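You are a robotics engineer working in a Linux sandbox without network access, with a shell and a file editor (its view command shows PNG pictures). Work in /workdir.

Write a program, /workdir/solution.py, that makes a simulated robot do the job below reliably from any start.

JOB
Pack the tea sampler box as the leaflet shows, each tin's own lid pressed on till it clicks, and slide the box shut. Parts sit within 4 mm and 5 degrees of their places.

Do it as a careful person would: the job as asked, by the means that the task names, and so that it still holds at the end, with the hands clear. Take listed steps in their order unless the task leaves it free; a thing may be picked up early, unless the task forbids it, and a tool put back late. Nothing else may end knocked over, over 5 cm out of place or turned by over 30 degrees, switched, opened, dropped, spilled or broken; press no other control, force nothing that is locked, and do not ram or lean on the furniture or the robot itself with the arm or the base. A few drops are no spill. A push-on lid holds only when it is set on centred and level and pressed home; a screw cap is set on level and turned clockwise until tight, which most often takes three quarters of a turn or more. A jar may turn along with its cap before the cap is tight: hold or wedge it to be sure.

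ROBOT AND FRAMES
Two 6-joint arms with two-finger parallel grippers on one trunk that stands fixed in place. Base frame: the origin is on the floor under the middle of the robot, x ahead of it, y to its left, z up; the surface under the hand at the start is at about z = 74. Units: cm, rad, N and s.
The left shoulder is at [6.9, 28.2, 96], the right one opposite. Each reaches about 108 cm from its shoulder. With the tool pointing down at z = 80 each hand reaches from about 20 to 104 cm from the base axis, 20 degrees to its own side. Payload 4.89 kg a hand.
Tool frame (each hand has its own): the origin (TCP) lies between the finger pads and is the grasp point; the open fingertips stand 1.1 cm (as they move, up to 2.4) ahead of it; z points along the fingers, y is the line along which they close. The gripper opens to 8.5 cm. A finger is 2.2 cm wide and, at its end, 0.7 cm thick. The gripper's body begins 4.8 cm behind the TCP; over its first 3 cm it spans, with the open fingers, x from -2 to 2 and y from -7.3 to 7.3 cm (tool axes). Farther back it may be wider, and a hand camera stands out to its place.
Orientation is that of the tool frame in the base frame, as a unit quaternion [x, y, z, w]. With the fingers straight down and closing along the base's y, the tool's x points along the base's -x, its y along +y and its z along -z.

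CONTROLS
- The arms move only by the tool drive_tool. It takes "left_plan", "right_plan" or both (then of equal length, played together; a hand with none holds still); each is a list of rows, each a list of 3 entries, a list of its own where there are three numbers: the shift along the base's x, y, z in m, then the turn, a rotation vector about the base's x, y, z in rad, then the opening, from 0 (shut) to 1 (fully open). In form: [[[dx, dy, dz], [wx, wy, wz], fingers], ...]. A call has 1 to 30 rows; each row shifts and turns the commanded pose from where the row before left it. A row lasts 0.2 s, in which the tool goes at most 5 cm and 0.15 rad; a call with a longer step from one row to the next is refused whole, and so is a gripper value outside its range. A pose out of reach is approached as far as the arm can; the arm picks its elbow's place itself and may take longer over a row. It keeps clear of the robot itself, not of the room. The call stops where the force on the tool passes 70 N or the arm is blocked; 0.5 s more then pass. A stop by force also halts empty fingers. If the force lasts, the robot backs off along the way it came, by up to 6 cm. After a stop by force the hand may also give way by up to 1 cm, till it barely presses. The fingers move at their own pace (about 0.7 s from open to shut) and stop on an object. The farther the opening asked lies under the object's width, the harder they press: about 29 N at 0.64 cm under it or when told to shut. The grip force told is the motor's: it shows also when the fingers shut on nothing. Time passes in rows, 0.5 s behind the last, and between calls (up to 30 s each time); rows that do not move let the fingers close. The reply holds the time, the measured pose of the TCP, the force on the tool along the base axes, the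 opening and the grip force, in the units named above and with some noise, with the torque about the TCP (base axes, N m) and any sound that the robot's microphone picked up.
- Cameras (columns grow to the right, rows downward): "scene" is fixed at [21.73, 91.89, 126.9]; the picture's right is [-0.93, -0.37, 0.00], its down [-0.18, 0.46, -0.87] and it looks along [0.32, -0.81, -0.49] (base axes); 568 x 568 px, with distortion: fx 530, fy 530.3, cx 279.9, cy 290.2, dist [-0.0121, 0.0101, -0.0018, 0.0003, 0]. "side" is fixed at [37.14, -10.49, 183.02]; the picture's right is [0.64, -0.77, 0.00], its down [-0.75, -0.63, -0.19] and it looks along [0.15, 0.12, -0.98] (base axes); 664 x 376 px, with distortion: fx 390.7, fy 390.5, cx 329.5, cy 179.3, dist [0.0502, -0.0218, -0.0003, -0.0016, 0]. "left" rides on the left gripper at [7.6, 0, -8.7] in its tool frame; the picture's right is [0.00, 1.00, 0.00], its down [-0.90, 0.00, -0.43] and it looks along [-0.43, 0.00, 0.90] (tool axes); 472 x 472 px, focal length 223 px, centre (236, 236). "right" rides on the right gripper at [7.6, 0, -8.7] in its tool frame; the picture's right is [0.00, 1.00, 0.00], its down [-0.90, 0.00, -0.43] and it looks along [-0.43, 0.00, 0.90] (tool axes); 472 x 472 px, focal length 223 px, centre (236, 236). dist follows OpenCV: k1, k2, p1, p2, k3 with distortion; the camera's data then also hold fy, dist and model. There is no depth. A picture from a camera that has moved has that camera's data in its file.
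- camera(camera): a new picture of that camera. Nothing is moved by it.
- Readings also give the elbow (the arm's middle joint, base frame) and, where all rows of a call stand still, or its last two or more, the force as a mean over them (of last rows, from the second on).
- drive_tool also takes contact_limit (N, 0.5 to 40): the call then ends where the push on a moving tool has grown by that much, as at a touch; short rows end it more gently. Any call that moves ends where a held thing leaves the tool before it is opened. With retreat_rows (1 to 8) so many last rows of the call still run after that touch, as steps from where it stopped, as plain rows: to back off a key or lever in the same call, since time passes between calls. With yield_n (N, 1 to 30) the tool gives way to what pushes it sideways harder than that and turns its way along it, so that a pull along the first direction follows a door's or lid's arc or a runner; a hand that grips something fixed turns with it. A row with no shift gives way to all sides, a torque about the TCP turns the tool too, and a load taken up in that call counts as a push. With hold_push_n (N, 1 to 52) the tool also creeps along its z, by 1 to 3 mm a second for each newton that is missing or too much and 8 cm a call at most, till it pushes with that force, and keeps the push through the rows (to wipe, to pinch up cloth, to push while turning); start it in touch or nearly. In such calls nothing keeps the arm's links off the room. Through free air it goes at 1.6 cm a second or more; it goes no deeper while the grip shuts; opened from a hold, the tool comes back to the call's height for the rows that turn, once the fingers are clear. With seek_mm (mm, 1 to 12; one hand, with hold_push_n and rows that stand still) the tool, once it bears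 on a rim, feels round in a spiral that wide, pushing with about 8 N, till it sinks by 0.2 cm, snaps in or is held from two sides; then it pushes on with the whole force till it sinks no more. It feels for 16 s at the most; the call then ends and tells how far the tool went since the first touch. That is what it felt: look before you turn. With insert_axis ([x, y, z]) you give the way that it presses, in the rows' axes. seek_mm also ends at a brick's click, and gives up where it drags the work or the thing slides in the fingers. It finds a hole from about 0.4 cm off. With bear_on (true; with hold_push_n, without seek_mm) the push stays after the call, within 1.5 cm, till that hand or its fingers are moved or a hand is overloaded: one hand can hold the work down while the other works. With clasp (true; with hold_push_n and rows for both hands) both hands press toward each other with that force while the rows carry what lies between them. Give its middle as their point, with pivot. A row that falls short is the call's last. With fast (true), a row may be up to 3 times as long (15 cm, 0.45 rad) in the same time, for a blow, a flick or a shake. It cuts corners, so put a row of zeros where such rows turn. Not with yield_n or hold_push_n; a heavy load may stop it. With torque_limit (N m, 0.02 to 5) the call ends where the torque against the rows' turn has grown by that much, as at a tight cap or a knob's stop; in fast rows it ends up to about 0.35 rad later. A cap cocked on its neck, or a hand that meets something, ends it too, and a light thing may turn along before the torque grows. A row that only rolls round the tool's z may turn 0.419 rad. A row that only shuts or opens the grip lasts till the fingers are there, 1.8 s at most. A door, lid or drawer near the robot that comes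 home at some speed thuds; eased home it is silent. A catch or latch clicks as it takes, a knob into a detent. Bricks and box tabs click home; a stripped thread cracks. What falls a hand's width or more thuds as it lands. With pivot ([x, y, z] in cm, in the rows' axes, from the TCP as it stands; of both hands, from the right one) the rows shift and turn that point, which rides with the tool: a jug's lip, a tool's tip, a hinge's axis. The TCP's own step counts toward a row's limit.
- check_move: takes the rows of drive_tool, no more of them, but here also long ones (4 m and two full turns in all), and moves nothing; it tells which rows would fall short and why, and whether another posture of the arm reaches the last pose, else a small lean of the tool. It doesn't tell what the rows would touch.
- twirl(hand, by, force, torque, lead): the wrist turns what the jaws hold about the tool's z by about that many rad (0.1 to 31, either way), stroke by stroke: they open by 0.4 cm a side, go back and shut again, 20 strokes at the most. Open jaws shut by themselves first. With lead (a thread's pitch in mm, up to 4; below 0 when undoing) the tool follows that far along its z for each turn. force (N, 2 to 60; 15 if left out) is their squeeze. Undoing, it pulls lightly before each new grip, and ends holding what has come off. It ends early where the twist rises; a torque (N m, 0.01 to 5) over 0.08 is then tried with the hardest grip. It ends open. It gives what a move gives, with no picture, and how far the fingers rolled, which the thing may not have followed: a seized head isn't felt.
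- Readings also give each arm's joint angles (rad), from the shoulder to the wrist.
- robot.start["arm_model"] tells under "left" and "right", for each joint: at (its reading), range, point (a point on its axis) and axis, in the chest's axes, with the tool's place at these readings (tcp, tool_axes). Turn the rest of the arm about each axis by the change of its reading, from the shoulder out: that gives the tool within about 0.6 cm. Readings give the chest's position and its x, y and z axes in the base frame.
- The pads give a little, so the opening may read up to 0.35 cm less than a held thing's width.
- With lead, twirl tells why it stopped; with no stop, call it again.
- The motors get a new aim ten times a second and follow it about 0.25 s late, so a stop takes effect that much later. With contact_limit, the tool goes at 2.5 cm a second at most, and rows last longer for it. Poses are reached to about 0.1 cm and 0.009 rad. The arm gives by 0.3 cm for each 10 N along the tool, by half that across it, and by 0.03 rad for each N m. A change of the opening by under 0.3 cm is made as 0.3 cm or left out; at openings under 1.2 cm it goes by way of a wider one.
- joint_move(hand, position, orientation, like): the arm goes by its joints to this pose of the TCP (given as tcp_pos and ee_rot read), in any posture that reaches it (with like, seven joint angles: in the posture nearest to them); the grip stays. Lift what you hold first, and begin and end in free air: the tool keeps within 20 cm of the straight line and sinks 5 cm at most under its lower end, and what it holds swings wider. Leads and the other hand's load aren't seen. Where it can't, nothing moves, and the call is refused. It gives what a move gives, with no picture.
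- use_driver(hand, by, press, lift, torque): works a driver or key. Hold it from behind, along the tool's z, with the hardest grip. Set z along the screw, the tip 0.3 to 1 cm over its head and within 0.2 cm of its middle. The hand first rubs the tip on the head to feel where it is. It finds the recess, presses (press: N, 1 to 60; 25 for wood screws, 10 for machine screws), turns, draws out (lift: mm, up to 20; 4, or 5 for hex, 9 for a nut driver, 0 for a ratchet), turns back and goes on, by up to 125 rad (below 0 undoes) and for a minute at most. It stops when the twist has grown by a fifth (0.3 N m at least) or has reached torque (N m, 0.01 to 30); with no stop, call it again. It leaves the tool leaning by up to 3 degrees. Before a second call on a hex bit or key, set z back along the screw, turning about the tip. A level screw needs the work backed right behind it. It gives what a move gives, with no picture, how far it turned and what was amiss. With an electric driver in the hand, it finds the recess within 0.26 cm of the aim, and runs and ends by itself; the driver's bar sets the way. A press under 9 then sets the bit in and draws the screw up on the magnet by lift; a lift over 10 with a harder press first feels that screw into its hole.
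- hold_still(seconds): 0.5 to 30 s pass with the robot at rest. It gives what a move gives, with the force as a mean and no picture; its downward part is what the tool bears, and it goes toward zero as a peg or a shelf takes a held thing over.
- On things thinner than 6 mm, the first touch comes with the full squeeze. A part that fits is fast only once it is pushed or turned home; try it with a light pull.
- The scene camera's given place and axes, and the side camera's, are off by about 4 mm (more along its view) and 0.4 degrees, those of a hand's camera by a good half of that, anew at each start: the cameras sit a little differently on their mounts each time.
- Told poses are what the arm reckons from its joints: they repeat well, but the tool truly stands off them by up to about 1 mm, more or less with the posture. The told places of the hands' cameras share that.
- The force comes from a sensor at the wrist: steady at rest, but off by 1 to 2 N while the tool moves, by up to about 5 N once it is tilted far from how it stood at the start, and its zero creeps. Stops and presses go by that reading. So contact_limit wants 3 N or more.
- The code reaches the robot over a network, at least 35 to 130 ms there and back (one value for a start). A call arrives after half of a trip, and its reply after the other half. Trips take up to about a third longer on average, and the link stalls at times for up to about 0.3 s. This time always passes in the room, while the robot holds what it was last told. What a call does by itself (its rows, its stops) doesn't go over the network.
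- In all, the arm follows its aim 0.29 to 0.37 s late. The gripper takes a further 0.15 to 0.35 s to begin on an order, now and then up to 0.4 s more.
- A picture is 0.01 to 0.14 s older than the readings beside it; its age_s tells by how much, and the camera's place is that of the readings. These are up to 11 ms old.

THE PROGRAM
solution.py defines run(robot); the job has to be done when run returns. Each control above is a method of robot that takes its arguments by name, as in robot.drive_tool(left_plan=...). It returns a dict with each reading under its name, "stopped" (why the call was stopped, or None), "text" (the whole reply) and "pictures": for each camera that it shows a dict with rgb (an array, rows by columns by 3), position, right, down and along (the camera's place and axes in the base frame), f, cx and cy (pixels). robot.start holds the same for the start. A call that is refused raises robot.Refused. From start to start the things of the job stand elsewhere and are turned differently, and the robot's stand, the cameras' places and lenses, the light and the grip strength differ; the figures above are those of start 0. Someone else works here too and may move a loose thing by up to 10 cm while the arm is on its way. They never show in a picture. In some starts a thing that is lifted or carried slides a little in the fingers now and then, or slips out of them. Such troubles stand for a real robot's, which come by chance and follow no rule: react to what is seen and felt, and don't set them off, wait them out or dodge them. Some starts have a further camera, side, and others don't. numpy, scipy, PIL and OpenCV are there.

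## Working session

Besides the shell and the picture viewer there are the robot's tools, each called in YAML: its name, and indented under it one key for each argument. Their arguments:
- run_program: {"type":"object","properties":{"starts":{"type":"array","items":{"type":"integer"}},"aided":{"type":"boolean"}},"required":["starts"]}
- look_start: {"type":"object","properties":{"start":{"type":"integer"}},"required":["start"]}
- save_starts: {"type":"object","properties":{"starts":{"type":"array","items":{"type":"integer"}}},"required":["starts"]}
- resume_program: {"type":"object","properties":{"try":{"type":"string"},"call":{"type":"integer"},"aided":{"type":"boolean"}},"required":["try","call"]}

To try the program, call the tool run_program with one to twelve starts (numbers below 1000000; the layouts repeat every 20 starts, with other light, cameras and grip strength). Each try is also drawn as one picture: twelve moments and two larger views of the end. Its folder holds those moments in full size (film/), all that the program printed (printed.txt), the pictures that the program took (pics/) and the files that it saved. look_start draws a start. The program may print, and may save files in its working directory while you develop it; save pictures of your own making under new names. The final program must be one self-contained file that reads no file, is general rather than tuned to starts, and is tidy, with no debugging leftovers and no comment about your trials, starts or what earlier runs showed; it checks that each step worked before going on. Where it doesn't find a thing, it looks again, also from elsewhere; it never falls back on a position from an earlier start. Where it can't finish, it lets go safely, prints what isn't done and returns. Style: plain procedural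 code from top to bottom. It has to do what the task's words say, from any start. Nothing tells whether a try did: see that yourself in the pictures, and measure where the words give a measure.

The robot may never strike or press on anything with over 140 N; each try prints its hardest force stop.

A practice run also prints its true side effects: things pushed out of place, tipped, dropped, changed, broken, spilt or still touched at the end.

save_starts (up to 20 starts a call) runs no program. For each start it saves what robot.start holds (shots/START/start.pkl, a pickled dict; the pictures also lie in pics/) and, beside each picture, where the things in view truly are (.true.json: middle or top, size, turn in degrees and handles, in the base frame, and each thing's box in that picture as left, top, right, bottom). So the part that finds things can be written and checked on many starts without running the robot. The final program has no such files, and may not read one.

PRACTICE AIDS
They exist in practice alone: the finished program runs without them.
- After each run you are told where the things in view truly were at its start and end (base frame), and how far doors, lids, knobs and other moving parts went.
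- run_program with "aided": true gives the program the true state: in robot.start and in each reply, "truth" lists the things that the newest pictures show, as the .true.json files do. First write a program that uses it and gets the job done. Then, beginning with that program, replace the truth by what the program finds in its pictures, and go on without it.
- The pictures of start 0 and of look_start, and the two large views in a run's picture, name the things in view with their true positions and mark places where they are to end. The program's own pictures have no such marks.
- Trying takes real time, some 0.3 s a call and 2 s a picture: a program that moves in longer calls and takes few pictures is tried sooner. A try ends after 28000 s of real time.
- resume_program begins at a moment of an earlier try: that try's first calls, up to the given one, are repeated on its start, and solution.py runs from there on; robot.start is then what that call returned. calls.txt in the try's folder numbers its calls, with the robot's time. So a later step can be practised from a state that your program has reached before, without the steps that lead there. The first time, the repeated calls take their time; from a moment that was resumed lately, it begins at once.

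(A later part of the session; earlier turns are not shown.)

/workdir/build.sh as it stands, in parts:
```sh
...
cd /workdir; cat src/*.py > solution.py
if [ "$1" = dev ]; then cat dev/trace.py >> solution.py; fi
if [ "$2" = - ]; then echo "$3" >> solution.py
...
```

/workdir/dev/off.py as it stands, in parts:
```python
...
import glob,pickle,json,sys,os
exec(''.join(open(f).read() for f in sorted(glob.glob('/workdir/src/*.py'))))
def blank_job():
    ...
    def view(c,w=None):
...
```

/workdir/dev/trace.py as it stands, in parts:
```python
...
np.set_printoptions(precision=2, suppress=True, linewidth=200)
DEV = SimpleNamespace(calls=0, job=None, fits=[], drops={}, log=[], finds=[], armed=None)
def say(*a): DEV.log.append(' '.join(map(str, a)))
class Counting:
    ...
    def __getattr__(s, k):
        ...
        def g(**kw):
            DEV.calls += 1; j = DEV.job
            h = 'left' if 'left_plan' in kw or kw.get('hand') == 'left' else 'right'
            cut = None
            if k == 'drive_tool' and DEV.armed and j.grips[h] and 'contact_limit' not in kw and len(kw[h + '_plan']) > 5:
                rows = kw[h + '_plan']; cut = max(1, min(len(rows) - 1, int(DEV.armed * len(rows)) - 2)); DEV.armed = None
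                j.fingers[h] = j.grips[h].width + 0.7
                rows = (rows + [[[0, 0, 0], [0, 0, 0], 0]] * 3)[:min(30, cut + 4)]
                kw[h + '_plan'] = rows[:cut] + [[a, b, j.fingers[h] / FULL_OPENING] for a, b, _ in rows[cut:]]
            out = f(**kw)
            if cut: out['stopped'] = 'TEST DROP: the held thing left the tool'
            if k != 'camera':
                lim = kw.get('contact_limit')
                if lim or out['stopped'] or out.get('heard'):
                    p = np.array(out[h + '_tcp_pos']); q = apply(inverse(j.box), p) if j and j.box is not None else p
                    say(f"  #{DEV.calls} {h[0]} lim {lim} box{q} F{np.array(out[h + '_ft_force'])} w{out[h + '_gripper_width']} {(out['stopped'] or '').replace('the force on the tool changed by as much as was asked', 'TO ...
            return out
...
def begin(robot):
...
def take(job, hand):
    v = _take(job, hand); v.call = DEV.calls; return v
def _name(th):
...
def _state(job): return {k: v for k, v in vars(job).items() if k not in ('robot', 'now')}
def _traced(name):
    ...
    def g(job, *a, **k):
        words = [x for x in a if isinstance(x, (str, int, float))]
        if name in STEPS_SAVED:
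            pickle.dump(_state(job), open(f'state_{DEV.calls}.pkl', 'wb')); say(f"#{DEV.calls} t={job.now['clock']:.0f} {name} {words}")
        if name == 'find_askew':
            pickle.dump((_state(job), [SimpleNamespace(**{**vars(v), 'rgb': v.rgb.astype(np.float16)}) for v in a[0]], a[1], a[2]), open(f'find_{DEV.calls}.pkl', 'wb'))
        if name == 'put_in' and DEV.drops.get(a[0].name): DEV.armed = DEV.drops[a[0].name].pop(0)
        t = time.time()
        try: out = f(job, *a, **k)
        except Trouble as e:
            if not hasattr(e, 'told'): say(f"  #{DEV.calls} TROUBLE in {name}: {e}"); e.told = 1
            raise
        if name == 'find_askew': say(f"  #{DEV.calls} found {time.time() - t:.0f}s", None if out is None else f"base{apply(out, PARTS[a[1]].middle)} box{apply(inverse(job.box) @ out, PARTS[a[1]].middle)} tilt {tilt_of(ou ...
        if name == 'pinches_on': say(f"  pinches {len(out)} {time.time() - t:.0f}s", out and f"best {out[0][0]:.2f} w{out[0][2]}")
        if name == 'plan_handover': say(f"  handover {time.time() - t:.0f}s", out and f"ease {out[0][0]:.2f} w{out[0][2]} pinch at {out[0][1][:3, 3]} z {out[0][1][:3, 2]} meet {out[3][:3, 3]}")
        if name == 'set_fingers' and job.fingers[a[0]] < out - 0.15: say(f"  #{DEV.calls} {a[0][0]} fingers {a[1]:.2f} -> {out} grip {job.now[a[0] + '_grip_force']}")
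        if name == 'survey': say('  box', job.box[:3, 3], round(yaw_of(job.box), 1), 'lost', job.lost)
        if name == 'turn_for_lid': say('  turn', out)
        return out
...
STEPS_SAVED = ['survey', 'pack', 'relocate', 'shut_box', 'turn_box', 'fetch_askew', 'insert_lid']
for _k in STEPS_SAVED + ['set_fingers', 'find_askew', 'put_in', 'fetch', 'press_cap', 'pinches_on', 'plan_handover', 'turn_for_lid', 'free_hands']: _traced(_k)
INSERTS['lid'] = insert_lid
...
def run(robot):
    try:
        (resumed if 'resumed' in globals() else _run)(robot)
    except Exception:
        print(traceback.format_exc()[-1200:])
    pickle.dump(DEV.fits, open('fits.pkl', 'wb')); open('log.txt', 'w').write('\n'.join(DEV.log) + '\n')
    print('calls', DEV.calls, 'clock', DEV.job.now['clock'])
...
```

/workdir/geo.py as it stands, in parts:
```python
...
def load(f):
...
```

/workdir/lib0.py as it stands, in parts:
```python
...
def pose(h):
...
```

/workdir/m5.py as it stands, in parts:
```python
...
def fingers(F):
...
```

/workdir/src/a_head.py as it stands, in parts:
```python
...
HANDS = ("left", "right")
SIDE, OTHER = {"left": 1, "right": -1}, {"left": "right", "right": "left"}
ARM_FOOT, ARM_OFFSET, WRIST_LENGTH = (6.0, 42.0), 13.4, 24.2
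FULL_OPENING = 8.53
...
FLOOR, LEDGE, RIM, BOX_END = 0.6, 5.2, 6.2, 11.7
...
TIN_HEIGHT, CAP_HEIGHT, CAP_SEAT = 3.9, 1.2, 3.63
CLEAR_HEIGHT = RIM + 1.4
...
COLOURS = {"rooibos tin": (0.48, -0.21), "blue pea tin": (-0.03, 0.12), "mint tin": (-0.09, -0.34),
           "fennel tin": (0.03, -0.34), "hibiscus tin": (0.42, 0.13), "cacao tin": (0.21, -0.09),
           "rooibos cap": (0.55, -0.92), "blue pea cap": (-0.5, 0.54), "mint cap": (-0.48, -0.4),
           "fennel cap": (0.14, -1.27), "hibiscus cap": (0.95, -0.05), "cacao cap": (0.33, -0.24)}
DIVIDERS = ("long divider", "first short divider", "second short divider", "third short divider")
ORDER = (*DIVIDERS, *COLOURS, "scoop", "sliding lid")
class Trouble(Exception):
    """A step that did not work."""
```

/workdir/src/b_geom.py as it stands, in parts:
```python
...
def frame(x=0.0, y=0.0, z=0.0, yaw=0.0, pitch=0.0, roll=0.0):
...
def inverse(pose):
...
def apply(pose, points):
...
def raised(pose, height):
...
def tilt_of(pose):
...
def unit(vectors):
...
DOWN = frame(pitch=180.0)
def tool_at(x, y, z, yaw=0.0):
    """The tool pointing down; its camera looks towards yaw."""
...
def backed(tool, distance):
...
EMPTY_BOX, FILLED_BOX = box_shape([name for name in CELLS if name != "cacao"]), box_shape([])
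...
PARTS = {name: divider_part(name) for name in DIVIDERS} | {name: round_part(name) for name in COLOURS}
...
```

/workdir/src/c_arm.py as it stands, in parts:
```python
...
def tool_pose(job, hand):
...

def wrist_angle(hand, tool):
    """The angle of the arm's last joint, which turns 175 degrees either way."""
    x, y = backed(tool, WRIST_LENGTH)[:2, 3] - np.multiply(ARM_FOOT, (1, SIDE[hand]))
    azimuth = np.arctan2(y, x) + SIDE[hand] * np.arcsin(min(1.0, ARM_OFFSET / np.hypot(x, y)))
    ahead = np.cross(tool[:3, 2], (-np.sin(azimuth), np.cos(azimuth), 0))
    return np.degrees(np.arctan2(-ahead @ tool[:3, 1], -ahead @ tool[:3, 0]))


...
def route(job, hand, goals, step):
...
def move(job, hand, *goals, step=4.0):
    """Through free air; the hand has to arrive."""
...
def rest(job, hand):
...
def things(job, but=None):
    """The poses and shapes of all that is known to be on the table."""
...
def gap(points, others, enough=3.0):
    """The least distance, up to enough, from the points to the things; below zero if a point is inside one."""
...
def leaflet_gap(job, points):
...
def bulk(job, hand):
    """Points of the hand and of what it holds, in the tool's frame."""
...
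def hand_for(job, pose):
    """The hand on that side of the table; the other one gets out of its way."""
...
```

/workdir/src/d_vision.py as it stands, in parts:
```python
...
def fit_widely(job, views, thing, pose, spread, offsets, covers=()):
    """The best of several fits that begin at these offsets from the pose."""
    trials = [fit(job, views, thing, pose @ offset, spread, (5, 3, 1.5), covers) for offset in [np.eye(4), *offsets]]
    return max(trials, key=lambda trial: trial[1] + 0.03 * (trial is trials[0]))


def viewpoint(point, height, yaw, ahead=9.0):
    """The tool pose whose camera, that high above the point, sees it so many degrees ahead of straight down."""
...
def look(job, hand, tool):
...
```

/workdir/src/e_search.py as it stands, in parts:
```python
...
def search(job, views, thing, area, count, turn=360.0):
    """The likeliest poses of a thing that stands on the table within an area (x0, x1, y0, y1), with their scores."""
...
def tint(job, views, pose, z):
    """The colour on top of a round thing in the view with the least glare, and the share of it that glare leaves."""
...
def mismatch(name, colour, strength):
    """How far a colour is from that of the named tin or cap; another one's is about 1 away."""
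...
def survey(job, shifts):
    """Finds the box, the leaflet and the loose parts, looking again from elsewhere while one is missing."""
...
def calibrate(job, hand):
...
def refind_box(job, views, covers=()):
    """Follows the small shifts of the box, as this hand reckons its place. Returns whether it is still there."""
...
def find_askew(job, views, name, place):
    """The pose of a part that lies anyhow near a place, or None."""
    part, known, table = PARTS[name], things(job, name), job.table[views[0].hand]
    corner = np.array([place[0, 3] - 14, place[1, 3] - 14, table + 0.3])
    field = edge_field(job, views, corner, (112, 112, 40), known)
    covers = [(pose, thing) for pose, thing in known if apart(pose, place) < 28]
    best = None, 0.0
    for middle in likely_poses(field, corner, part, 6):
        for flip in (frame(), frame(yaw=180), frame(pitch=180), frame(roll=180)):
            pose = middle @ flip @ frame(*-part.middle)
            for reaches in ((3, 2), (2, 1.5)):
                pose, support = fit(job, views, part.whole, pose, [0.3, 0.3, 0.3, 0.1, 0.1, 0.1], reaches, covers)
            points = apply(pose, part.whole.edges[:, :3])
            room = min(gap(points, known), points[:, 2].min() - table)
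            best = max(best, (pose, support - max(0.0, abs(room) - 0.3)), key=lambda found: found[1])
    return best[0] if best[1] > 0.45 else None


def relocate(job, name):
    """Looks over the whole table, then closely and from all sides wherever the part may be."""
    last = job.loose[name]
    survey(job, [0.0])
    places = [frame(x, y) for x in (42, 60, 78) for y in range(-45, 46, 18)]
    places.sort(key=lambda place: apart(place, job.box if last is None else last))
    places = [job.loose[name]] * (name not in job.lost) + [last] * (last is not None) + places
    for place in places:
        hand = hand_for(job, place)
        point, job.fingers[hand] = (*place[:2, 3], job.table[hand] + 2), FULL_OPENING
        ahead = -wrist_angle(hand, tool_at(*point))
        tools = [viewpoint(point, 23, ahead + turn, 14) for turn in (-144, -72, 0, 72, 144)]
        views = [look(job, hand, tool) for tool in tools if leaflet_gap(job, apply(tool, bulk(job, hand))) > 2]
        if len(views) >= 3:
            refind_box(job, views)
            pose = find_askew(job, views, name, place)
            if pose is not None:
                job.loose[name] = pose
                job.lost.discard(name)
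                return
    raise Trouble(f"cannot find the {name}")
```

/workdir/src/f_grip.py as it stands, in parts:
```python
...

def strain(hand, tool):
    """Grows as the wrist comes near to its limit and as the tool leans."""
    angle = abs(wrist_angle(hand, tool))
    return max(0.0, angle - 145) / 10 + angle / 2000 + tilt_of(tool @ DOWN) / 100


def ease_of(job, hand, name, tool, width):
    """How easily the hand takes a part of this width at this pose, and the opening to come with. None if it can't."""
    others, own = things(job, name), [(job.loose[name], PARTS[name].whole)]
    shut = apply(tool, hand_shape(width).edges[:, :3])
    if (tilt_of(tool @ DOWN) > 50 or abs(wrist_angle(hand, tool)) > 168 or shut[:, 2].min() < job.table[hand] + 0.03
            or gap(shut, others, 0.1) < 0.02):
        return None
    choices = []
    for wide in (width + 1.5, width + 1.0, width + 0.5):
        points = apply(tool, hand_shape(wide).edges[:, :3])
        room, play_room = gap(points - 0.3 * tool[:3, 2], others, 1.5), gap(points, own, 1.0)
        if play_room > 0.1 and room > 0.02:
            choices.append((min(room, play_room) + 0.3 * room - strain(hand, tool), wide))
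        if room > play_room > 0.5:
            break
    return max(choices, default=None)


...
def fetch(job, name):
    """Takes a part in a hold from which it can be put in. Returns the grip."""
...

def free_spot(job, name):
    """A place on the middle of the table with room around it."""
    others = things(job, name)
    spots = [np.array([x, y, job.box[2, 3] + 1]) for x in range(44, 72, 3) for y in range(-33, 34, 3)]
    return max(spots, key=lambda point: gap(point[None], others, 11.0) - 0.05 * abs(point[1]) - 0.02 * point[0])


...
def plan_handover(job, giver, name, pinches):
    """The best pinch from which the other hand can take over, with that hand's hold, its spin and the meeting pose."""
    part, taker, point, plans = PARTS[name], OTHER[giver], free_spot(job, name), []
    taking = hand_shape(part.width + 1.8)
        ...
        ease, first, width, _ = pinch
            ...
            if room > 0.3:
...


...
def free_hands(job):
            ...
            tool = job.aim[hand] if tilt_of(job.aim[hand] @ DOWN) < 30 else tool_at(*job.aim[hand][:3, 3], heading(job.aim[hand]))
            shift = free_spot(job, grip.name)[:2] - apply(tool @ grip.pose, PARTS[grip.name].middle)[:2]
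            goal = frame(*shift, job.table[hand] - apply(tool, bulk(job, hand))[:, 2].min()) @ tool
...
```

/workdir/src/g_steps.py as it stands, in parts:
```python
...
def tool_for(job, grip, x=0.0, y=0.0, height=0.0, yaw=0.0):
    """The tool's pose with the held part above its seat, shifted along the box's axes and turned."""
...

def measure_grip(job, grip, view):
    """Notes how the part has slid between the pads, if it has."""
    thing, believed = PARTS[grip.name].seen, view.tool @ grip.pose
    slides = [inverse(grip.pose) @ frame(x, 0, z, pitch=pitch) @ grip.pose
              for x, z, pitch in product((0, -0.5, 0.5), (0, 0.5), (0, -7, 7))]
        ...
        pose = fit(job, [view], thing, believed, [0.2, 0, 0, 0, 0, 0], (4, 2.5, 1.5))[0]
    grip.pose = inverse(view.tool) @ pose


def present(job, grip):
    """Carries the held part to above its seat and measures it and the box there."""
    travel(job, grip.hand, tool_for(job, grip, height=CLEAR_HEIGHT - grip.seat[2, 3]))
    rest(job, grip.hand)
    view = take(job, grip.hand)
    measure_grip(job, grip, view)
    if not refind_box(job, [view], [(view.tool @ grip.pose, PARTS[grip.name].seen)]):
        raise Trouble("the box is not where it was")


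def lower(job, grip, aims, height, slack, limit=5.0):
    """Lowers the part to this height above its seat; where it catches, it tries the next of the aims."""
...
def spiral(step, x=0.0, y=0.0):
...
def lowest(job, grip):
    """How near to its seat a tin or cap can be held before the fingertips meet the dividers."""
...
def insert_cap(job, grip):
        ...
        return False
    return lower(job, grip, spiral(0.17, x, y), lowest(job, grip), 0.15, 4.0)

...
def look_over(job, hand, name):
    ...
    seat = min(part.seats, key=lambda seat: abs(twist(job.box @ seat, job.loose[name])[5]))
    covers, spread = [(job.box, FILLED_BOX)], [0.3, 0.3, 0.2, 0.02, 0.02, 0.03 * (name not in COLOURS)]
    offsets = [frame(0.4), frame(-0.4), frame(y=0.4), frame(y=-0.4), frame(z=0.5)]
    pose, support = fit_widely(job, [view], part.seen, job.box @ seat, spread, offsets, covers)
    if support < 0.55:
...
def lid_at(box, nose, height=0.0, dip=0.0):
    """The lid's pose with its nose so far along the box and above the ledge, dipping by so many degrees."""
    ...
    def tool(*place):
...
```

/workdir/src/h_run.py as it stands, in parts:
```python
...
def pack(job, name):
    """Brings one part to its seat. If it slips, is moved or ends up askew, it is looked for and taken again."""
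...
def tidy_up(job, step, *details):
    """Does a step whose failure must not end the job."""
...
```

```bash
cd /workdir; python3 -c "
import pickle,numpy as np
np.set_printoptions(precision=2,suppress=True)
s=pickle.load(open('shots/0/start.pkl','rb'))
m=s['arm_model']['left']
for k,v in m.items():
    if isinstance(v,list) and isinstance(v[0],dict):
        for j in v: print(j)
    else: print(k,v)
"; tail -12 runs/012_start2/calls.txt | cut -c1-200; grep -h "side effects\|spil" -r runs/011_start0/printed.txt | head
```

```text
at [-0.06126, 0.03072, 0.0, 1.71025, 1.74079, 1.57062, -0.06144]
range [[-2.96706, 2.96706], [-1.65806, 1.95477], [0.0, 0.0], [0.03491, 2.86234], [-1.15192, 4.76475], [-2.96706, 2.96706], [-3.05433, 3.05433]]
point [[6.0, 42.0, 0.0], [6.84, 28.23, 0.0], [6.84, 28.23, 0.0], [7.35, 41.38, 42.48], [45.91, 43.74, 35.84], [46.68, 31.07, 35.84], [56.66, 31.68, 25.84]]
axis [[0.0, 0.0, -1.0], [-0.0612, 0.9981, 0.0], [0.0, 0.0, 0.0], [-0.0612, 0.9981, 0.0], [0.0612, -0.9981, 0.0], [0.9981, 0.0612, -0.0002], [0.0001, 0.0002, 1.0]]
slides [False, False, False, False, False, False, False]
tcp [56.66, 31.67, 11.64]
tool_axes [[-1.0, 0.0003, 0.0001], [0.0003, 1.0, -0.0002], [-0.0001, -0.0002, -1.0]]
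256 365.6 s drive_tool
257 367.0 s drive_tool
258 367.9 s drive_tool
259 369.0 s drive_tool
260 370.5 s drive_tool
261 371.4 s drive_tool
262 374.9 s drive_tool
263 375.8 s drive_tool
264 376.9 s drive_tool
265 377.8 s drive_tool
266 378.9 s drive_tool
267 379.8 s drive_tool
```

```bash
cd /workdir; cat > dev/ed.py <<'E'
import glob,sys
def sub(old,new,count=1):
    hits=[f for f in sorted(glob.glob('/workdir/src/*.py')) if old in open(f).read()]
    n=sum(open(f).read().count(old) for f in hits)
    if n==0 or (count and n!=count): print('!!! MATCHES',n,repr(old[:70])); return
    for f in hits: s=open(f).read(); open(f,'w').write(s.replace(old,new))
def func(name,new):
    import re
    for f in sorted(glob.glob('/workdir/src/*.py')):
        s=open(f).read(); m=re.search(r'^def '+name+r'\(.*?(?=^\S|\Z)',s,re.S|re.M)
        if m:
            m=re.search(r'^def '+name+r'\(.*?\n(?=\n\n|\Z)',s,re.S|re.M)
            open(f,'w').write(s[:m.start()]+(new.strip('\n')+'\n' if new else '')+s[m.end()+(0 if new else 2):]); return
    print('!!! NO FUNC',name)
E
python3 - <<'E'
exec(open('dev/ed.py').read())
sub("ARM_FOOT, ARM_OFFSET, WRIST_LENGTH = (6.0, 42.0), 13.4, 24.2","SHOULDER, ARM_OFFSET, ARM_LENGTH, WRIST_OFFSET, WRIST_LENGTH = (6.0, 42.0, 96.0), 13.4, 81.7, 10.0, 24.2")
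func("wrist_angle",'''
def posture(hand, tool):
    """The angle of the arm's last joint, which turns 175 degrees either way, and how much reach the arm has left."""
    wrist = backed(tool, WRIST_LENGTH)[:3, 3] - np.multiply(SHOULDER, (1, SIDE[hand], 1))
    azimuth = np.arctan2(wrist[1], wrist[0]) + SIDE[hand] * np.arcsin(min(1.0, ARM_OFFSET / np.hypot(*wrist[:2])))
    normal = np.array([-np.sin(azimuth), np.cos(azimuth), 0])
    ahead = unit(np.cross(tool[:3, 2], normal))
    span = np.linalg.norm(np.cross(wrist - WRIST_OFFSET * ahead, normal))
    return np.degrees(np.arctan2(-ahead @ tool[:3, 1], -ahead @ tool[:3, 0])), ARM_LENGTH - span


def wrist_angle(hand, tool):
    return posture(hand, tool)[0]


def reaches(hand, tool):
    angle, spare = posture(hand, tool)
    return abs(angle) < 168 and spare > 1.5
''')
sub("def reaches(hand, tool)","def within_reach(hand, tool)")
func("strain",'''
def strain(hand, tool):
    """Grows as the wrist and the arm come near to their limits and as the tool leans."""
    angle, spare = posture(hand, tool)
    return max(0.0, abs(angle) - 145) / 10 + abs(angle) / 2000 + max(0.0, 10 - spare) / 4 + tilt_of(tool @ DOWN) / 100
''')
sub("abs(wrist_angle(hand, tool)) > 168 or","not within_reach(hand, tool) or")
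func("free_spot",'''
def free_spot(job, name, hands):
    """A place on the table with room around it, in easy reach of these hands."""
    others = things(job, name)
    spots = [np.array([x, y, job.box[2, 3] + 1]) for x in range(44, 72, 3) for y in range(-39, 40, 3)]
    spots = [point for point in spots if all(posture(hand, tool_at(*point[:2], point[2] + 15))[1] > 14 for hand in hands)]
    return max(spots, key=lambda point: gap(point[None], others, 11.0) - 0.05 * abs(point[1]) - 0.02 * point[0])
''')
sub("free_spot(job, name), []","free_spot(job, name, HANDS), []")
sub("free_spot(job, grip.name)[:2]","free_spot(job, grip.name, [hand])[:2]")
sub('''    covers, spread = [(job.box, FILLED_BOX)], [0.3, 0.3, 0.2, 0.02, 0.02, 0.03 * (name not in COLOURS)]
    offsets = [frame(0.4), frame(-0.4), frame(y=0.4), frame(y=-0.4), frame(z=0.5)]
''','''    covers, along = [(job.box, FILLED_BOX)], 0.3 * (name not in DIVIDERS)
    spread = [along, 0.3, 0.2, 0.02, 0.02, 0.03 * (name not in COLOURS)]
    offsets = [frame(along), frame(-along), frame(y=0.4), frame(y=-0.4), frame(z=0.5)]
''')
sub('''    """The best of several fits that begin at these offsets from the pose."""''','''    """The best of several fits that begin at these offsets from the pose; the pose itself is given a head start."""''')
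sub("trial[1] + 0.03 * (trial is trials[0])","trial[1] + 0.08 * (trial is trials[0])")
sub("if leaflet_gap(job, apply(tool, bulk(job, hand))) > 2]","\n                 if leaflet_gap(job, apply(tool, bulk(job, hand))) > 2 and posture(hand, tool)[1] > 2]")
sub("for tool in tools \n","for tool in tools\n")
E
./build.sh dev
```

```text
(no output)
```

run_program:
  starts: [2,4]

```text
start 2: the program ran to its end; ended at 649 s after 411 calls; force stops 0; side effects: none; picture: runs/013_start2/film.png
truly, at the start (base frame, cm): sampler box middle [62.1, -3.2, 77.1], turned -91.0 degrees; long divider middle [52.8, -33.6, 76.4], turned -100.0 degrees; short divider middle [41.0, -31.5, 76.4], turned -100.0 degrees; short divider middle [44.9, -32.2, 76.4], turned -100.0 degrees; short divider middle [48.9, -32.8, 76.4], turned -100.0 degrees; rooibos tin middle [63.0, 20.2, 75.9], turned -47.0 degrees; mint tin middle [73.7, 24.8, 75.9], turned 90.0 degrees; hibiscus tin middle [74.4, 4.9, 75.9], turned 38.0 degrees; blue pea tin middle [62.1, 30.2, 75.9], turned -59.0 degrees; fennel tin middle [82.1, 25.1, 75.9], turned -3.0 degrees; cacao tin middle [46.1, 16.7, 75.9], turned 70.0 degrees; caddy scoop middle [63.9, -22.2, 74.9], turned 115.0 degrees; sliding lid middle [46.1, -7.4, 74.9], turned -83.0 degrees; rooibos lid middle [49.4, 28.5, 74.6], turned -80.0 degrees; mint lid middle [38.2, 16.7, 74.6], turned -111.0 degrees; hibiscus lid middle [38.7, 24.7, 74.6], turned 123.0 degrees
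truly, at the end (base frame, cm): sampler box middle [62.1, -2.5, 77.1], turned -91.0 degrees; long divider middle [62.1, -0.7, 76.4], turned -91.0 degrees; short divider middle [61.9, -8.8, 76.4], turned 179.0 degrees; short divider middle [62.1, -2.9, 76.4], turned 179.0 degrees; short divider middle [62.2, 2.9, 76.4], turned 179.0 degrees; rooibos tin middle [65.2, 5.8, 76.5], turned -4.0 degrees; mint tin middle [65.1, 0.0, 76.5], turned 88.0 degrees; hibiscus tin middle [65.0, -6.0, 76.5], turned 39.0 degrees; blue pea tin middle [59.4, 5.9, 76.5], turned -106.0 degrees; fennel tin middle [59.3, 0.0, 76.5], turned -5.0 degrees; cacao tin middle [59.3, -5.9, 76.5], turned 68.0 degrees; caddy scoop middle [61.8, -11.8, 75.5], turned -88.0 degrees; sliding lid middle [62.1, -2.7, 80.1], turned -91.0 degrees; rooibos lid middle [65.2, 5.8, 78.2], turned -37.0 degrees; mint lid middle [65.1, 0.0, 78.2], turned -24.0 degrees; hibiscus lid middle [65.0, -6.0, 78.2], turned 123.0 degrees
The box is packed and shut.
calls 411 clock 648.8

start 4: the program ran to its end; ended at 1806 s after 1310 calls; force stops 0; side effects: none; picture: runs/013_start4/film.png
truly, at the start (base frame, cm): sampler box middle [63.6, -4.2, 77.1], turned 84.0 degrees; long divider middle [52.4, -38.8, 76.4], turned -117.0 degrees; short divider middle [41.8, -33.2, 76.4], turned -117.0 degrees; short divider middle [45.3, -35.0, 76.4], turned -117.0 degrees; short divider middle [48.9, -36.9, 76.4], turned -117.0 degrees; rooibos tin middle [63.3, 28.2, 75.9], turned 61.0 degrees; mint tin middle [67.2, 12.7, 75.9], turned 20.0 degrees; hibiscus tin middle [75.9, -10.6, 75.9], turned 0.0 degrees; blue pea tin middle [51.5, 8.0, 75.9], turned -118.0 degrees; fennel tin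 middle [80.3, 32.9, 75.9], turned 105.0 degrees; cacao tin middle [55.6, 36.3, 75.9], turned 132.0 degrees; caddy scoop middle [66.8, -25.0, 74.9], turned -166.0 degrees; sliding lid middle [44.5, -11.5, 74.9], turned -102.0 degrees; rooibos lid middle [50.4, 25.7, 74.6], turned -92.0 degrees; mint lid middle [43.7, 12.3, 74.6], turned -97.0 degrees; hibiscus lid middle [40.7, 19.5, 74.6], turned 4.0 degrees
truly, at the end (base frame, cm): sampler box middle [63.5, -4.2, 77.1], turned 84.0 degrees; long divider middle [63.2, -5.9, 76.4], turned 84.0 degrees; short divider middle [64.1, 2.0, 76.4], turned 174.0 degrees; short divider middle [63.5, -3.7, 76.4], turned 174.0 degrees; short divider middle [62.8, -9.5, 76.4], turned 174.0 degrees; rooibos tin middle [59.8, -12.0, 76.5], turned 100.0 degrees; mint tin middle [60.4, -6.4, 76.5], turned 14.0 degrees; hibiscus tin middle [61.0, -0.5, 76.5], turned -6.0 degrees; blue pea tin middle [65.5, -13.0, 76.5], turned -166.0 degrees; fennel tin middle [66.1, -7.0, 76.5], turned 98.0 degrees; cacao tin middle [66.7, -1.2, 76.5], turned 127.0 degrees; caddy scoop middle [66.8, -25.0, 74.9], turned -166.0 degrees; sliding lid middle [44.5, -11.5, 74.9], turned -102.0 degrees; rooibos lid middle [55.9, 21.2, 74.6], turned 129.0 degrees; mint lid middle [43.7, 12.3, 74.6], turned -97.0 degrees; hibiscus lid middle [40.7, 19.5, 74.6], turned 4.0 degrees
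Trying again: the fingers missed the rooibos cap.
Trying again: the blue pea cap is not where it was.
Trying again: the blue pea cap is not held as it should be.
Trying again: the blue pea cap does not go in.
Trying again: the blue pea cap does not go in.
Trying again: the blue pea cap does not go in.
Trying again: the blue pea cap does not go in.
Trying again: the blue pea cap does not go in.
Trying again: the blue pea cap does not go in.
Giving up: cannot pack the blue pea cap.
Not packed: blue pea cap, mint cap, fennel cap, hibiscus cap, cacao cap, scoop, sliding lid.
calls 1310 clock 1806.3
```

```bash
cd /workdir; cat > dev/lg.sh <<'E'
#!/bin/bash
# lg.sh run from to : log lines by call number
awk -v a=$2 -v b=$3 '{ if (match($0,/#[0-9]+/)) n=substr($0,RSTART+1,RLENGTH-1)+0; if (n>=a && n<=b) print substr($0,1,170) }' /workdir/runs/$1*/log.txt
E
chmod +x dev/lg.sh; grep -n "^#" runs/013_start4/log.txt | cut -d: -f2 | sed -n '11,26p'; dev/lg.sh 013_start4 215 400
```

```text
#219 t=332 pack ['cacao tin']
#236 t=359 pack ['rooibos cap']
#245 t=372 relocate ['rooibos cap']
#245 t=372 survey []
#344 t=510 pack ['blue pea cap']
#346 t=514 relocate ['blue pea cap']
#346 t=514 survey []
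#387 t=567 fetch_askew ['left', 'blue pea cap']
#415 t=634 relocate ['blue pea cap']
#415 t=634 survey []
#564 t=832 relocate ['blue pea cap']
#564 t=832 survey []
#714 t=1031 relocate ['blue pea cap']
#714 t=1031 survey []
#861 t=1222 relocate ['blue pea cap']
#861 t=1222 survey []
  #219 refind_box FILLED_BOX 0.86 [-0.    0.02  0.    0.    0.   -0.01]
  #219 look_over TIN 1.00 [ 0.07  0.03 -0.09 -0.1   0.24 -0.  ]
#219 t=332 pack ['cacao tin']
  #221 spot TIN 1.00 [ 0.09 -0.19  0.    0.    0.    0.  ]
  #224 l lim 5.0 box[39.55 12.3   5.09] F[-0.6 -0.4  0.6] w5.84  
  #225 l fingers 3.55 -> 4.24 grip 28.5
  #228 measure_grip TIN 0.96 [-0.05 -0.01  0.01 -0.1  -0.5  -0.  ]
  #228 measure_grip TIN 0.96 [-0.08  0.    0.   -0.    0.   -0.  ]
  #228 refind_box FILLED_BOX 0.95 [-0.01 -0.    0.    0.    0.   -0.04]
  #231 l lim 4.0 box[ 3.43 -2.95  6.46] F[ 0.  -0.3  0.5] w4.24  
  #236 refind_box FILLED_BOX 1.00 [-0.    0.01  0.    0.    0.    0.04]
  #236 look_over TIN 1.00 [-0.    0.01 -0.06 -0.14  0.24 -0.  ]
#236 t=359 pack ['rooibos cap']
  #238 spot CAP 0.81 [-0.04  0.24  0.    0.    0.    0.  ]
  #242 l lim 5.0 box[28.56 15.51  2.4 ] F[-0.6 -0.1  0.2] w6.31  
  #245 TROUBLE in fetch: the fingers missed the rooibos cap
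#245 t=372 relocate ['rooibos cap']
#245 t=372 survey []
  box [63.34 -4.24 73.97] 83.7 lost set()
  #286 refind_box FILLED_BOX 0.94 [-0.06 -0.1   0.    0.    0.    0.12]
  #286 found 6s base[57.83 19.99 74.67] box[23.56  8.21  0.7 ] tilt 4 yaw -35
  #288 spot CAP 0.93 [ 0.12  0.01  0.    0.    0.   -0.  ]
  #290 l lim 5.0 box[23.59  7.42  2.75] F[ 0.  -0.3  0.6] w6.31  
  #291 l fingers 4.05 -> 4.84 grip 36.2
  #294 measure_grip CAP 0.96 [ 0.02 -0.   -0.01 -0.    0.78 -0.  ]
  #294 measure_grip CAP 0.93 [ 0.02  0.    0.    0.   -0.   -0.  ]
  #294 refind_box FILLED_BOX 0.99 [ 0.08 -0.04  0.    0.    0.   -0.25]
  #298 l lim 4.0 box[-7.83  2.49  7.49] F[-0.1 -0.3  0.5] w4.84  
  #299 l lim 4.0 box[-7.81  2.5   6.71] F[0.1 0.2 0.9] w4.84 row 4 (left hand): TOUCH 
  #301 l lim 4.0 box[-7.68  2.52  7.13] F[-0.6 -1.  -0.3] w4.84  
  #302 l lim 4.0 box[-7.68  2.51  6.7 ] F[ 0.1 -0.3  1. ] w4.84 row 3 (left hand): TOUCH 
  #304 l lim 4.0 box[-7.94  2.51  7.09] F[-0.1  1.7  0.4] w4.84  
  #305 l lim 4.0 box[-8.02  2.49  7.28] F[-0.5  1.5  3.6] w4.84 row 3 (left hand): TOUCH 
  #307 l lim 4.0 box[-7.84  2.66  7.51] F[ 1.1 -0.8  0. ] w4.84  
  #308 l lim 4.0 box[-7.89  2.59  7.33] F[ 0.3 -0.1  0.1] w4.84 row 3 (left hand): TOUCH 
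  #310 l lim 4.0 box[-7.89  2.33  7.75] F[-0.9 -0.1 -0.2] w4.84  
  #311 l lim 4.0 box[-7.9   2.32  7.38] F[ 0.  -0.7  0.6] w4.84 row 4 (left hand): TOUCH 
  #313 l lim 4.0 box[-7.75  2.66  7.85] F[ 0.  -0.5  0.4] w4.84  
  #314 l lim 4.0 box[-7.72  2.57  6.69] F[ 0.4 -0.7  1.6] w4.84 row 5 (left hand): TOUCH 
  #316 l lim 4.0 box[-7.95  2.36  7.2 ] F[-0.1  0.   1.5] w4.84  
  #317 l lim 4.0 box[-7.95  2.34  7.25] F[0.  0.3 0.4] w4.84 row 3 (left hand): TOUCH 
  #319 l lim 4.0 box[-7.94  2.61  7.78] F[ 0.1 -1.  -0.3] w4.84  
  #320 l lim 4.0 box[-7.94  2.61  7.24] F[-0.3  0.1  0.8] w4.84 row 5 (left hand): TOUCH 
  #322 l lim 4.0 box[-7.7   2.36  7.74] F[-0.5 -0.6 -0.3] w4.84  
  #323 l lim 4.0 box[-7.73  2.4   6.66] F[ 0.  -0.4  1.8] w4.84 row 5 (left hand): TOUCH 
  #327 measure_grip CAP 0.97 [ 0.08 -0.    0.    0.02 -4.84  0.  ]
  #327 refind_box FILLED_BOX 1.00 [ 0.02  0.05  0.    0.    0.   -0.18]
  #330 l lim 4.0 box[-7.68  2.31  7.42] F[-0.2 -0.8  0.3] w4.84  
  #331 l lim 4.0 box[-7.7   2.25  6.62] F[ 0.2 -0.5  1.1] w4.84 row 4 (left hand): TOUCH 
  #333 l lim 4.0 box[-7.5   2.33  7.09] F[-0.2 -0.5  0. ] w4.84  
  #334 l lim 4.0 box[-7.54  2.32  6.59] F[ 0.2 -0.1  3.3] w4.84  
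  #339 refind_box FILLED_BOX 0.96 [-0.03  0.04  0.    0.    0.    0.14]
  #339 look_over CAP 0.76 [ 0.28  0.09 -0.25 -0.05  0.09  0.  ]
  #342 l lim 4.0 box[-7.94  2.71  7.33] F[-0.1 -1.   1.4] w0.0 row 9 (left hand): TOUCH 
  #343 l lim 35.0 box[-8.    2.66  7.17] F[-4.9  2.9 34.4] w0.0  snap
#344 t=510 pack ['blue pea cap']
  #346 spot CAP 0.00 [ 0.02 -0.11  0.    0.    0.    0.  ]
  #346 TROUBLE in fetch: the blue pea cap is not where it was
#346 t=514 relocate ['blue pea cap']
#346 t=514 survey []
  box [63.3  -4.24 73.97] 83.4 lost {'blue pea cap'}
  #387 refind_box FILLED_BOX 0.93 [-0.04 -0.06  0.    0.    0.    0.05]
  #387 found 6s base[57.83 26.76 74.89] box[30.22  9.04  0.92] tilt 165 yaw -150
#387 t=567 fetch_askew ['left', 'blue pea cap']
  pinches 52 0s best 1.56 w4.85
  handover 1s ease 1.35 w4.85 pinch at [-0.71  0.71 -0.82] z [ 0.41 -0.41  0.81] meet [52.97 18.57 91.87]
  #394 l lim 5.0 box[30.86  8.94  2.57] F[-1.1 -1.   0. ] w6.31  
  #395 l fingers 4.05 -> 4.8 grip 29.1
  #396 l lim 10.0 box[31.39  8.86  3.97] F[-0.6 -1.7 -0.2] w4.8  
```

```bash
cd /workdir; python3 dev/show.py 013_start4 238,288,294,339,346 1.3; sed -n 238,246p runs/013_start4/calls.txt
```

```text
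238 361.8 s camera
239 363.2 s drive_tool
240 364.1 s drive_tool
241 365.0 s drive_tool
242 366.8 s drive_tool
243 368.5 s drive_tool
244 370.1 s drive_tool
245 371.8 s drive_tool
246 374.5 s drive_tool
```

View /workdir/v/a.png

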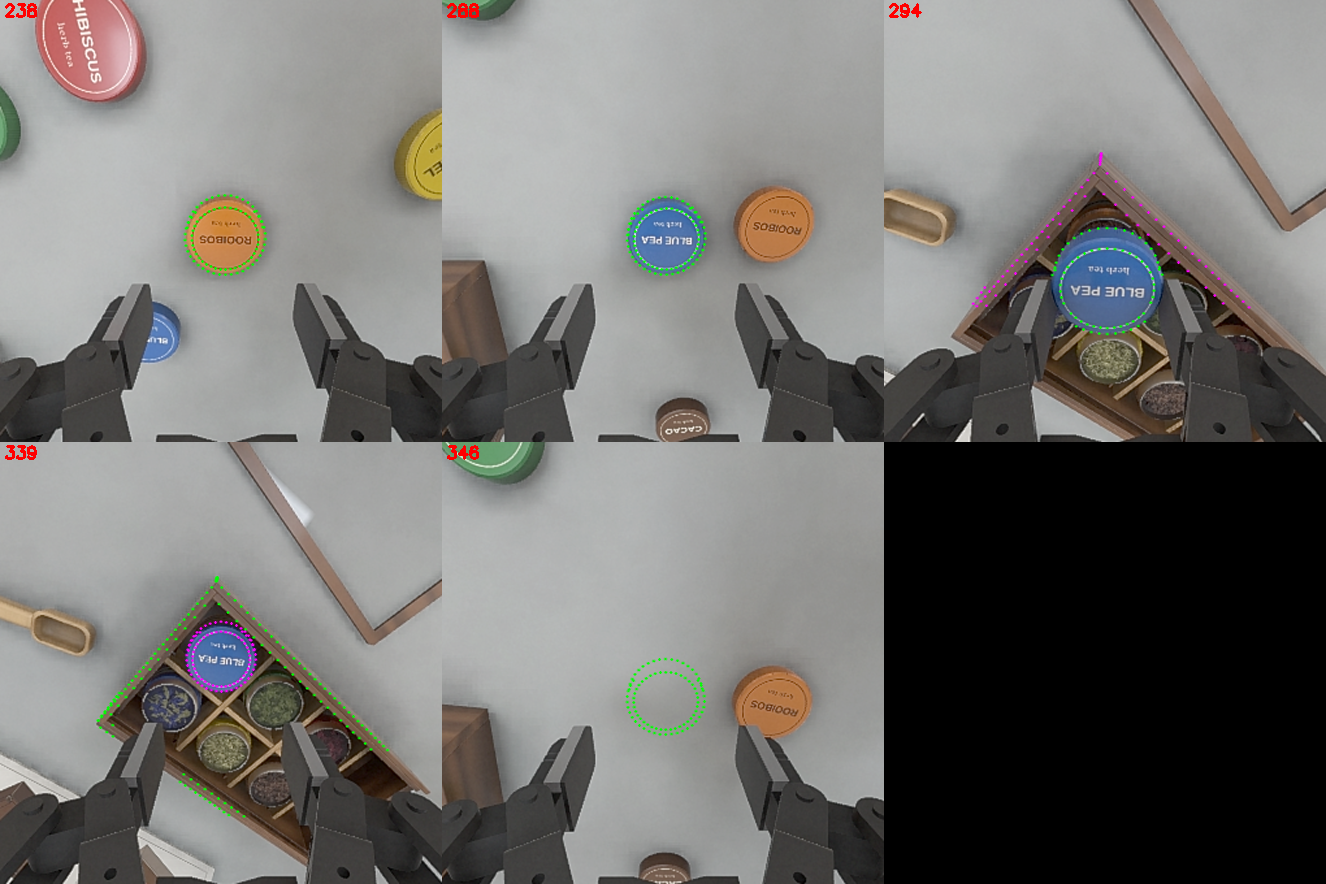

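```bash
cd /workdir; python3 - <<'E'
exec(open('dev/ed.py').read())
sub("return lower(job, grip, spiral(0.17, x, y), lowest(job, grip), 0.15, 4.0)","return lower(job, grip, spiral(0.17, x, y), max(0.28, lowest(job, grip)), 0.15, 4.0)")
sub('''    grip.pose = inverse(view.tool) @ pose


def present''','''    grip.pose = inverse(view.tool) @ pose


def check_kind(job, grip, view):
    """Makes sure by its colour that the held tin or cap is the one meant."""
    seen = tint(job, [view], view.tool @ grip.pose, TIN_HEIGHT - 0.5 if grip.name.endswith("tin") else CAP_HEIGHT)
    misses = {name: mismatch(name, *seen) for name in (grip.name, *job.loose) if name[-3:] == grip.name[-3:]}
    if misses[grip.name] > min(misses.values()) + 0.5:
        raise Trouble(f"what the hand holds is not the {grip.name}")


def present''')
sub('''    measure_grip(job, grip, view)
''','''    measure_grip(job, grip, view)
    if grip.name in COLOURS:
        check_kind(job, grip, view)
''')
sub("room = min(gap(points, known), points[:, 2].min() - table)","room = min(gap(np.vstack([points, middle[:3, 3]]), known), points[:, 2].min() - table)")
s=open('dev/trace.py').read()
s=s.replace("            if cut: out","            if k == 'camera': DEV.truth = out.get('truth')\n            if cut: out")
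s=s.replace("v.call = DEV.calls; return v","v.call = DEV.calls; v.truth = DEV.truth; return v")
s=s.replace("armed=None)","armed=None, truth=None, tries=8, go_on=False)")
s=s.replace("v.rgb.astype(np.float16)","np.uint8(np.round(v.rgb))")
s=s.replace("        if name == 'turn_for_lid'","        if name == 'tint' and sys._getframe(1).f_code.co_name == 'check_kind': n = job.grips[a[0][0].hand].name; say('  kind', n, {k[:4]: round(float(mismatch(k, *out)), 2) for k in COLOURS if k[-3:] == n[-3:]}, round(float(out[1]), 2))\n        if name == 'turn_for_lid'")
s=s.replace("'free_hands']: _traced","'free_hands', 'tint']: _traced")
s=s.replace("            if not hasattr(e, 'told')","            if name == 'pack' and DEV.go_on: print('SKIPPED', a[0], e); return\n            if not hasattr(e, 'told')")
s=s.replace("    pickle.dump(DEV.fits","    pickle.dump(_state(DEV.job), open(f'state_{DEV.calls}.pkl', 'wb')); pickle.dump(DEV.fits")
open('dev/trace.py','w').write(s)
E
cat > dev/scatter.py <<'E'
# data collection: pack the first parts, then drop the others and photograph them where they truly lie
def true_place(job, name, near):
    key = 'short divider' if 'short' in name else name.replace(' cap', ' lid').replace('scoop', 'caddy scoop')
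    c = [t['centre'] for t in DEV.truth or [] if t['name'] == key]
    return frame(*min(c, key=lambda c: np.hypot(*(np.array(c[:2]) - near[:2, 3])))) if c else near
def scatter(robot):
    job = begin(robot); rng = np.random.default_rng(int(1000 * abs(job.aim['left'][0, 3] + job.aim['right'][1, 3])))
    survey(job, [0.0]); [calibrate(job, h) for h in HANDS]
    first = int(rng.choice(DEV.firsts))
    for name in ORDER[:first]: pack(job, name)
    for name in ORDER[first:][:DEV.many]:
        try:
            grip = fetch(job, name); hand = grip.hand; start = job.aim[hand]
            if PARTS[name].kind == 'lid': goal = lid_at(job.box, BOX_END + 1, CLEAR_HEIGHT - LEDGE) @ inverse(grip.pose)
            else: goal = tool_for(job, grip, height=CLEAR_HEIGHT - grip.seat[2, 3])
            start = raised(start, goal[2, 3] - start[2, 3]); move(job, hand, start)
            poses = route(job, hand, [goal], 3.0); cut = int(len(poses) * rng.uniform(0.3, 1.0) ** 0.7)
            job.grips[hand] = None; chain = [job.aim[hand]] + poses[:cut + 3]
            rows = [[(a / 100).tolist(), b.tolist(), (job.fingers[hand] if k < cut - 2 else grip.width + 0.8) / FULL_OPENING] for k, (a, b) in enumerate(map(difference, chain, chain[1:]))][-30:]
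            job.fingers[hand] = grip.width + 0.8
            job.now = job.robot.drive_tool(**{hand + '_plan': rows}); job.aim[hand] = tool_pose(job, hand); rest(job, hand)
            place = job.aim[hand] @ grip.pose; job.loose[name] = None; job.fingers[hand] = FULL_OPENING
            look(job, hand, tool_at(*(place[:2, 3] - (4, 0)), 109)); place = true_place(job, name, place)
            place = frame(*rng.normal(0, 2, 2)) @ place; hand = hand_for(job, place); job.fingers[hand] = FULL_OPENING
            point = (*place[:2, 3], 76); ahead = -wrist_angle(hand, tool_at(*point))
            tools = [viewpoint(point, 23, ahead + turn, 14) for turn in (-144, -72, 0, 72, 144)] + [viewpoint(point, 19, ahead + turn, 32) for turn in (108, 36, -36, -108)]
            views = [look(job, hand, t) for t in tools if leaflet_gap(job, apply(t, bulk(job, hand))) > 2 and posture(hand, t)[1] > 2]
            refind_box(job, views); job.loose[name] = find_askew(job, views, name, place)
        except Trouble as e:
            print(name, e); tidy_up(job, free_hands)
resumed = scatter
E
./build.sh dev - "DEV.firsts=[0]; DEV.many=18
$(cat dev/scatter.py)"
```

```text
(no output)
```

run_program:
  starts: [42,45]
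  aided: true

```text
start 42: the program ran to its end; ended at 1236 s after 761 calls; force stops 0; side effects: none; picture: runs/014_start42/film.png
truly, at the start (base frame, cm): sampler box middle [62.1, -3.2, 77.1], turned -91.0 degrees; long divider middle [52.8, -33.6, 76.4], turned -100.0 degrees; short divider middle [41.0, -31.5, 76.4], turned -100.0 degrees; short divider middle [44.9, -32.2, 76.4], turned -100.0 degrees; short divider middle [48.9, -32.8, 76.4], turned -100.0 degrees; rooibos tin middle [63.0, 20.2, 75.9], turned -47.0 degrees; mint tin middle [73.7, 24.8, 75.9], turned 90.0 degrees; hibiscus tin middle [74.4, 4.9, 75.9], turned 38.0 degrees; blue pea tin middle [62.1, 30.2, 75.9], turned -59.0 degrees; fennel tin middle [82.1, 25.1, 75.9], turned -3.0 degrees; cacao tin middle [46.1, 16.7, 75.9], turned 70.0 degrees; caddy scoop middle [63.9, -22.2, 74.9], turned 115.0 degrees; sliding lid middle [46.1, -7.4, 74.9], turned -83.0 degrees; rooibos lid middle [49.4, 28.5, 74.6], turned -80.0 degrees; mint lid middle [38.2, 16.7, 74.6], turned -111.0 degrees; hibiscus lid middle [38.7, 24.7, 74.6], turned 123.0 degrees
truly, at the end (base frame, cm): sampler box middle [62.1, -3.1, 77.1], turned -91.0 degrees; long divider middle [59.0, -7.7, 77.5], turned -92.0 degrees; short divider middle [70.9, -31.9, 74.2], turned -102.0 degrees; short divider middle [62.1, -8.7, 77.6], turned -168.0 degrees; short divider middle [60.7, -5.9, 77.8], turned -159.0 degrees; rooibos tin middle [66.2, 11.3, 76.3], turned -2.0 degrees; mint tin middle [60.2, 5.0, 76.5], turned 146.0 degrees; hibiscus tin middle [72.5, 2.6, 75.9], turned 42.0 degrees; blue pea tin middle [61.3, 23.2, 75.9], turned -82.0 degrees; fennel tin middle [65.2, 4.0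, 76.9], turned -11.0 degrees; cacao tin middle [59.8, 0.5, 77.5], turned 79.0 degrees; caddy scoop middle [57.4, -21.1, 74.9], turned 108.0 degrees; sliding lid middle [61.2, -26.5, 78.2], turned -93.0 degrees; rooibos lid middle [59.3, 18.0, 74.6], turned -115.0 degrees; mint lid middle [59.1, 5.2, 78.7], turned -36.0 degrees; hibiscus lid middle [59.2, -1.2, 79.1], turned 145.0 degrees
calls 761 clock 1236.3

start 45: the program ran to its end; ended at 1221 s after 762 calls; force stops 0; side effects: none; picture: runs/014_start45/film.png
truly, at the start (base frame, cm): sampler box middle [65.7, -8.0, 77.1], turned -89.0 degrees; long divider middle [57.4, -32.4, 76.4], turned -99.0 degrees; short divider middle [45.5, -30.4, 76.4], turned -99.0 degrees; short divider middle [49.5, -31.0, 76.4], turned -99.0 degrees; short divider middle [53.4, -31.7, 76.4], turned -99.0 degrees; rooibos tin middle [62.1, 23.5, 75.9], turned 134.0 degrees; mint tin middle [70.3, 39.2, 75.9], turned 7.0 degrees; hibiscus tin middle [63.7, 10.7, 75.9], turned -4.0 degrees; blue pea tin middle [51.5, 26.1, 75.9], turned -130.0 degrees; fennel tin middle [49.5, 17.3, 75.9], turned 47.0 degrees; cacao tin middle [92.9, 20.5, 75.9], turned -25.0 degrees; caddy scoop middle [78.3, -27.2, 74.9], turned -10.0 degrees; sliding lid middle [49.5, -8.8, 74.9], turned -81.0 degrees; rooibos lid middle [72.0, 26.4, 74.6], turned -153.0 degrees; mint lid middle [49.6, 8.7, 74.6], turned -28.0 degrees; hibiscus lid middle [59.0, 43.9, 74.6], turned 150.0 degrees
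truly, at the end (base frame, cm): sampler box middle [65.9, -8.1, 77.1], turned -88.0 degrees; long divider middle [61.7, -27.3, 77.1], turned -97.0 degrees; short divider middle [51.3, -27.7, 75.9], turned -83.0 degrees; short divider middle [56.5, -22.0, 74.7], turned -77.0 degrees; short divider middle [57.8, -17.0, 74.2], turned -88.0 degrees; rooibos tin middle [63.2, 19.6, 75.9], turned 148.0 degrees; mint tin middle [64.9, -12.9, 76.9], turned 99.0 degrees; hibiscus tin middle [67.4, -3.3, 76.5], turned 41.0 degrees; blue pea tin middle [58.7, 11.9, 75.9], turned -152.0 degrees; fennel tin middle [55.7, 6.1, 75.9], turned 43.0 degrees; cacao tin middle [74.2, -3.8, 76.3], turned 91.0 degrees; caddy scoop middle [79.7, -22.3, 74.9], turned 23.0 degrees; sliding lid middle [58.9, -23.8, 79.7], turned -81.0 degrees; rooibos lid middle [70.9, 19.0, 74.6], turned -144.0 degrees; mint lid middle [59.5, 1.0, 80.8], turned -24.0 degrees; hibiscus lid middle [64.6, 10.5, 75.3], turned 150.0 degrees
calls 762 clock 1220.6
```

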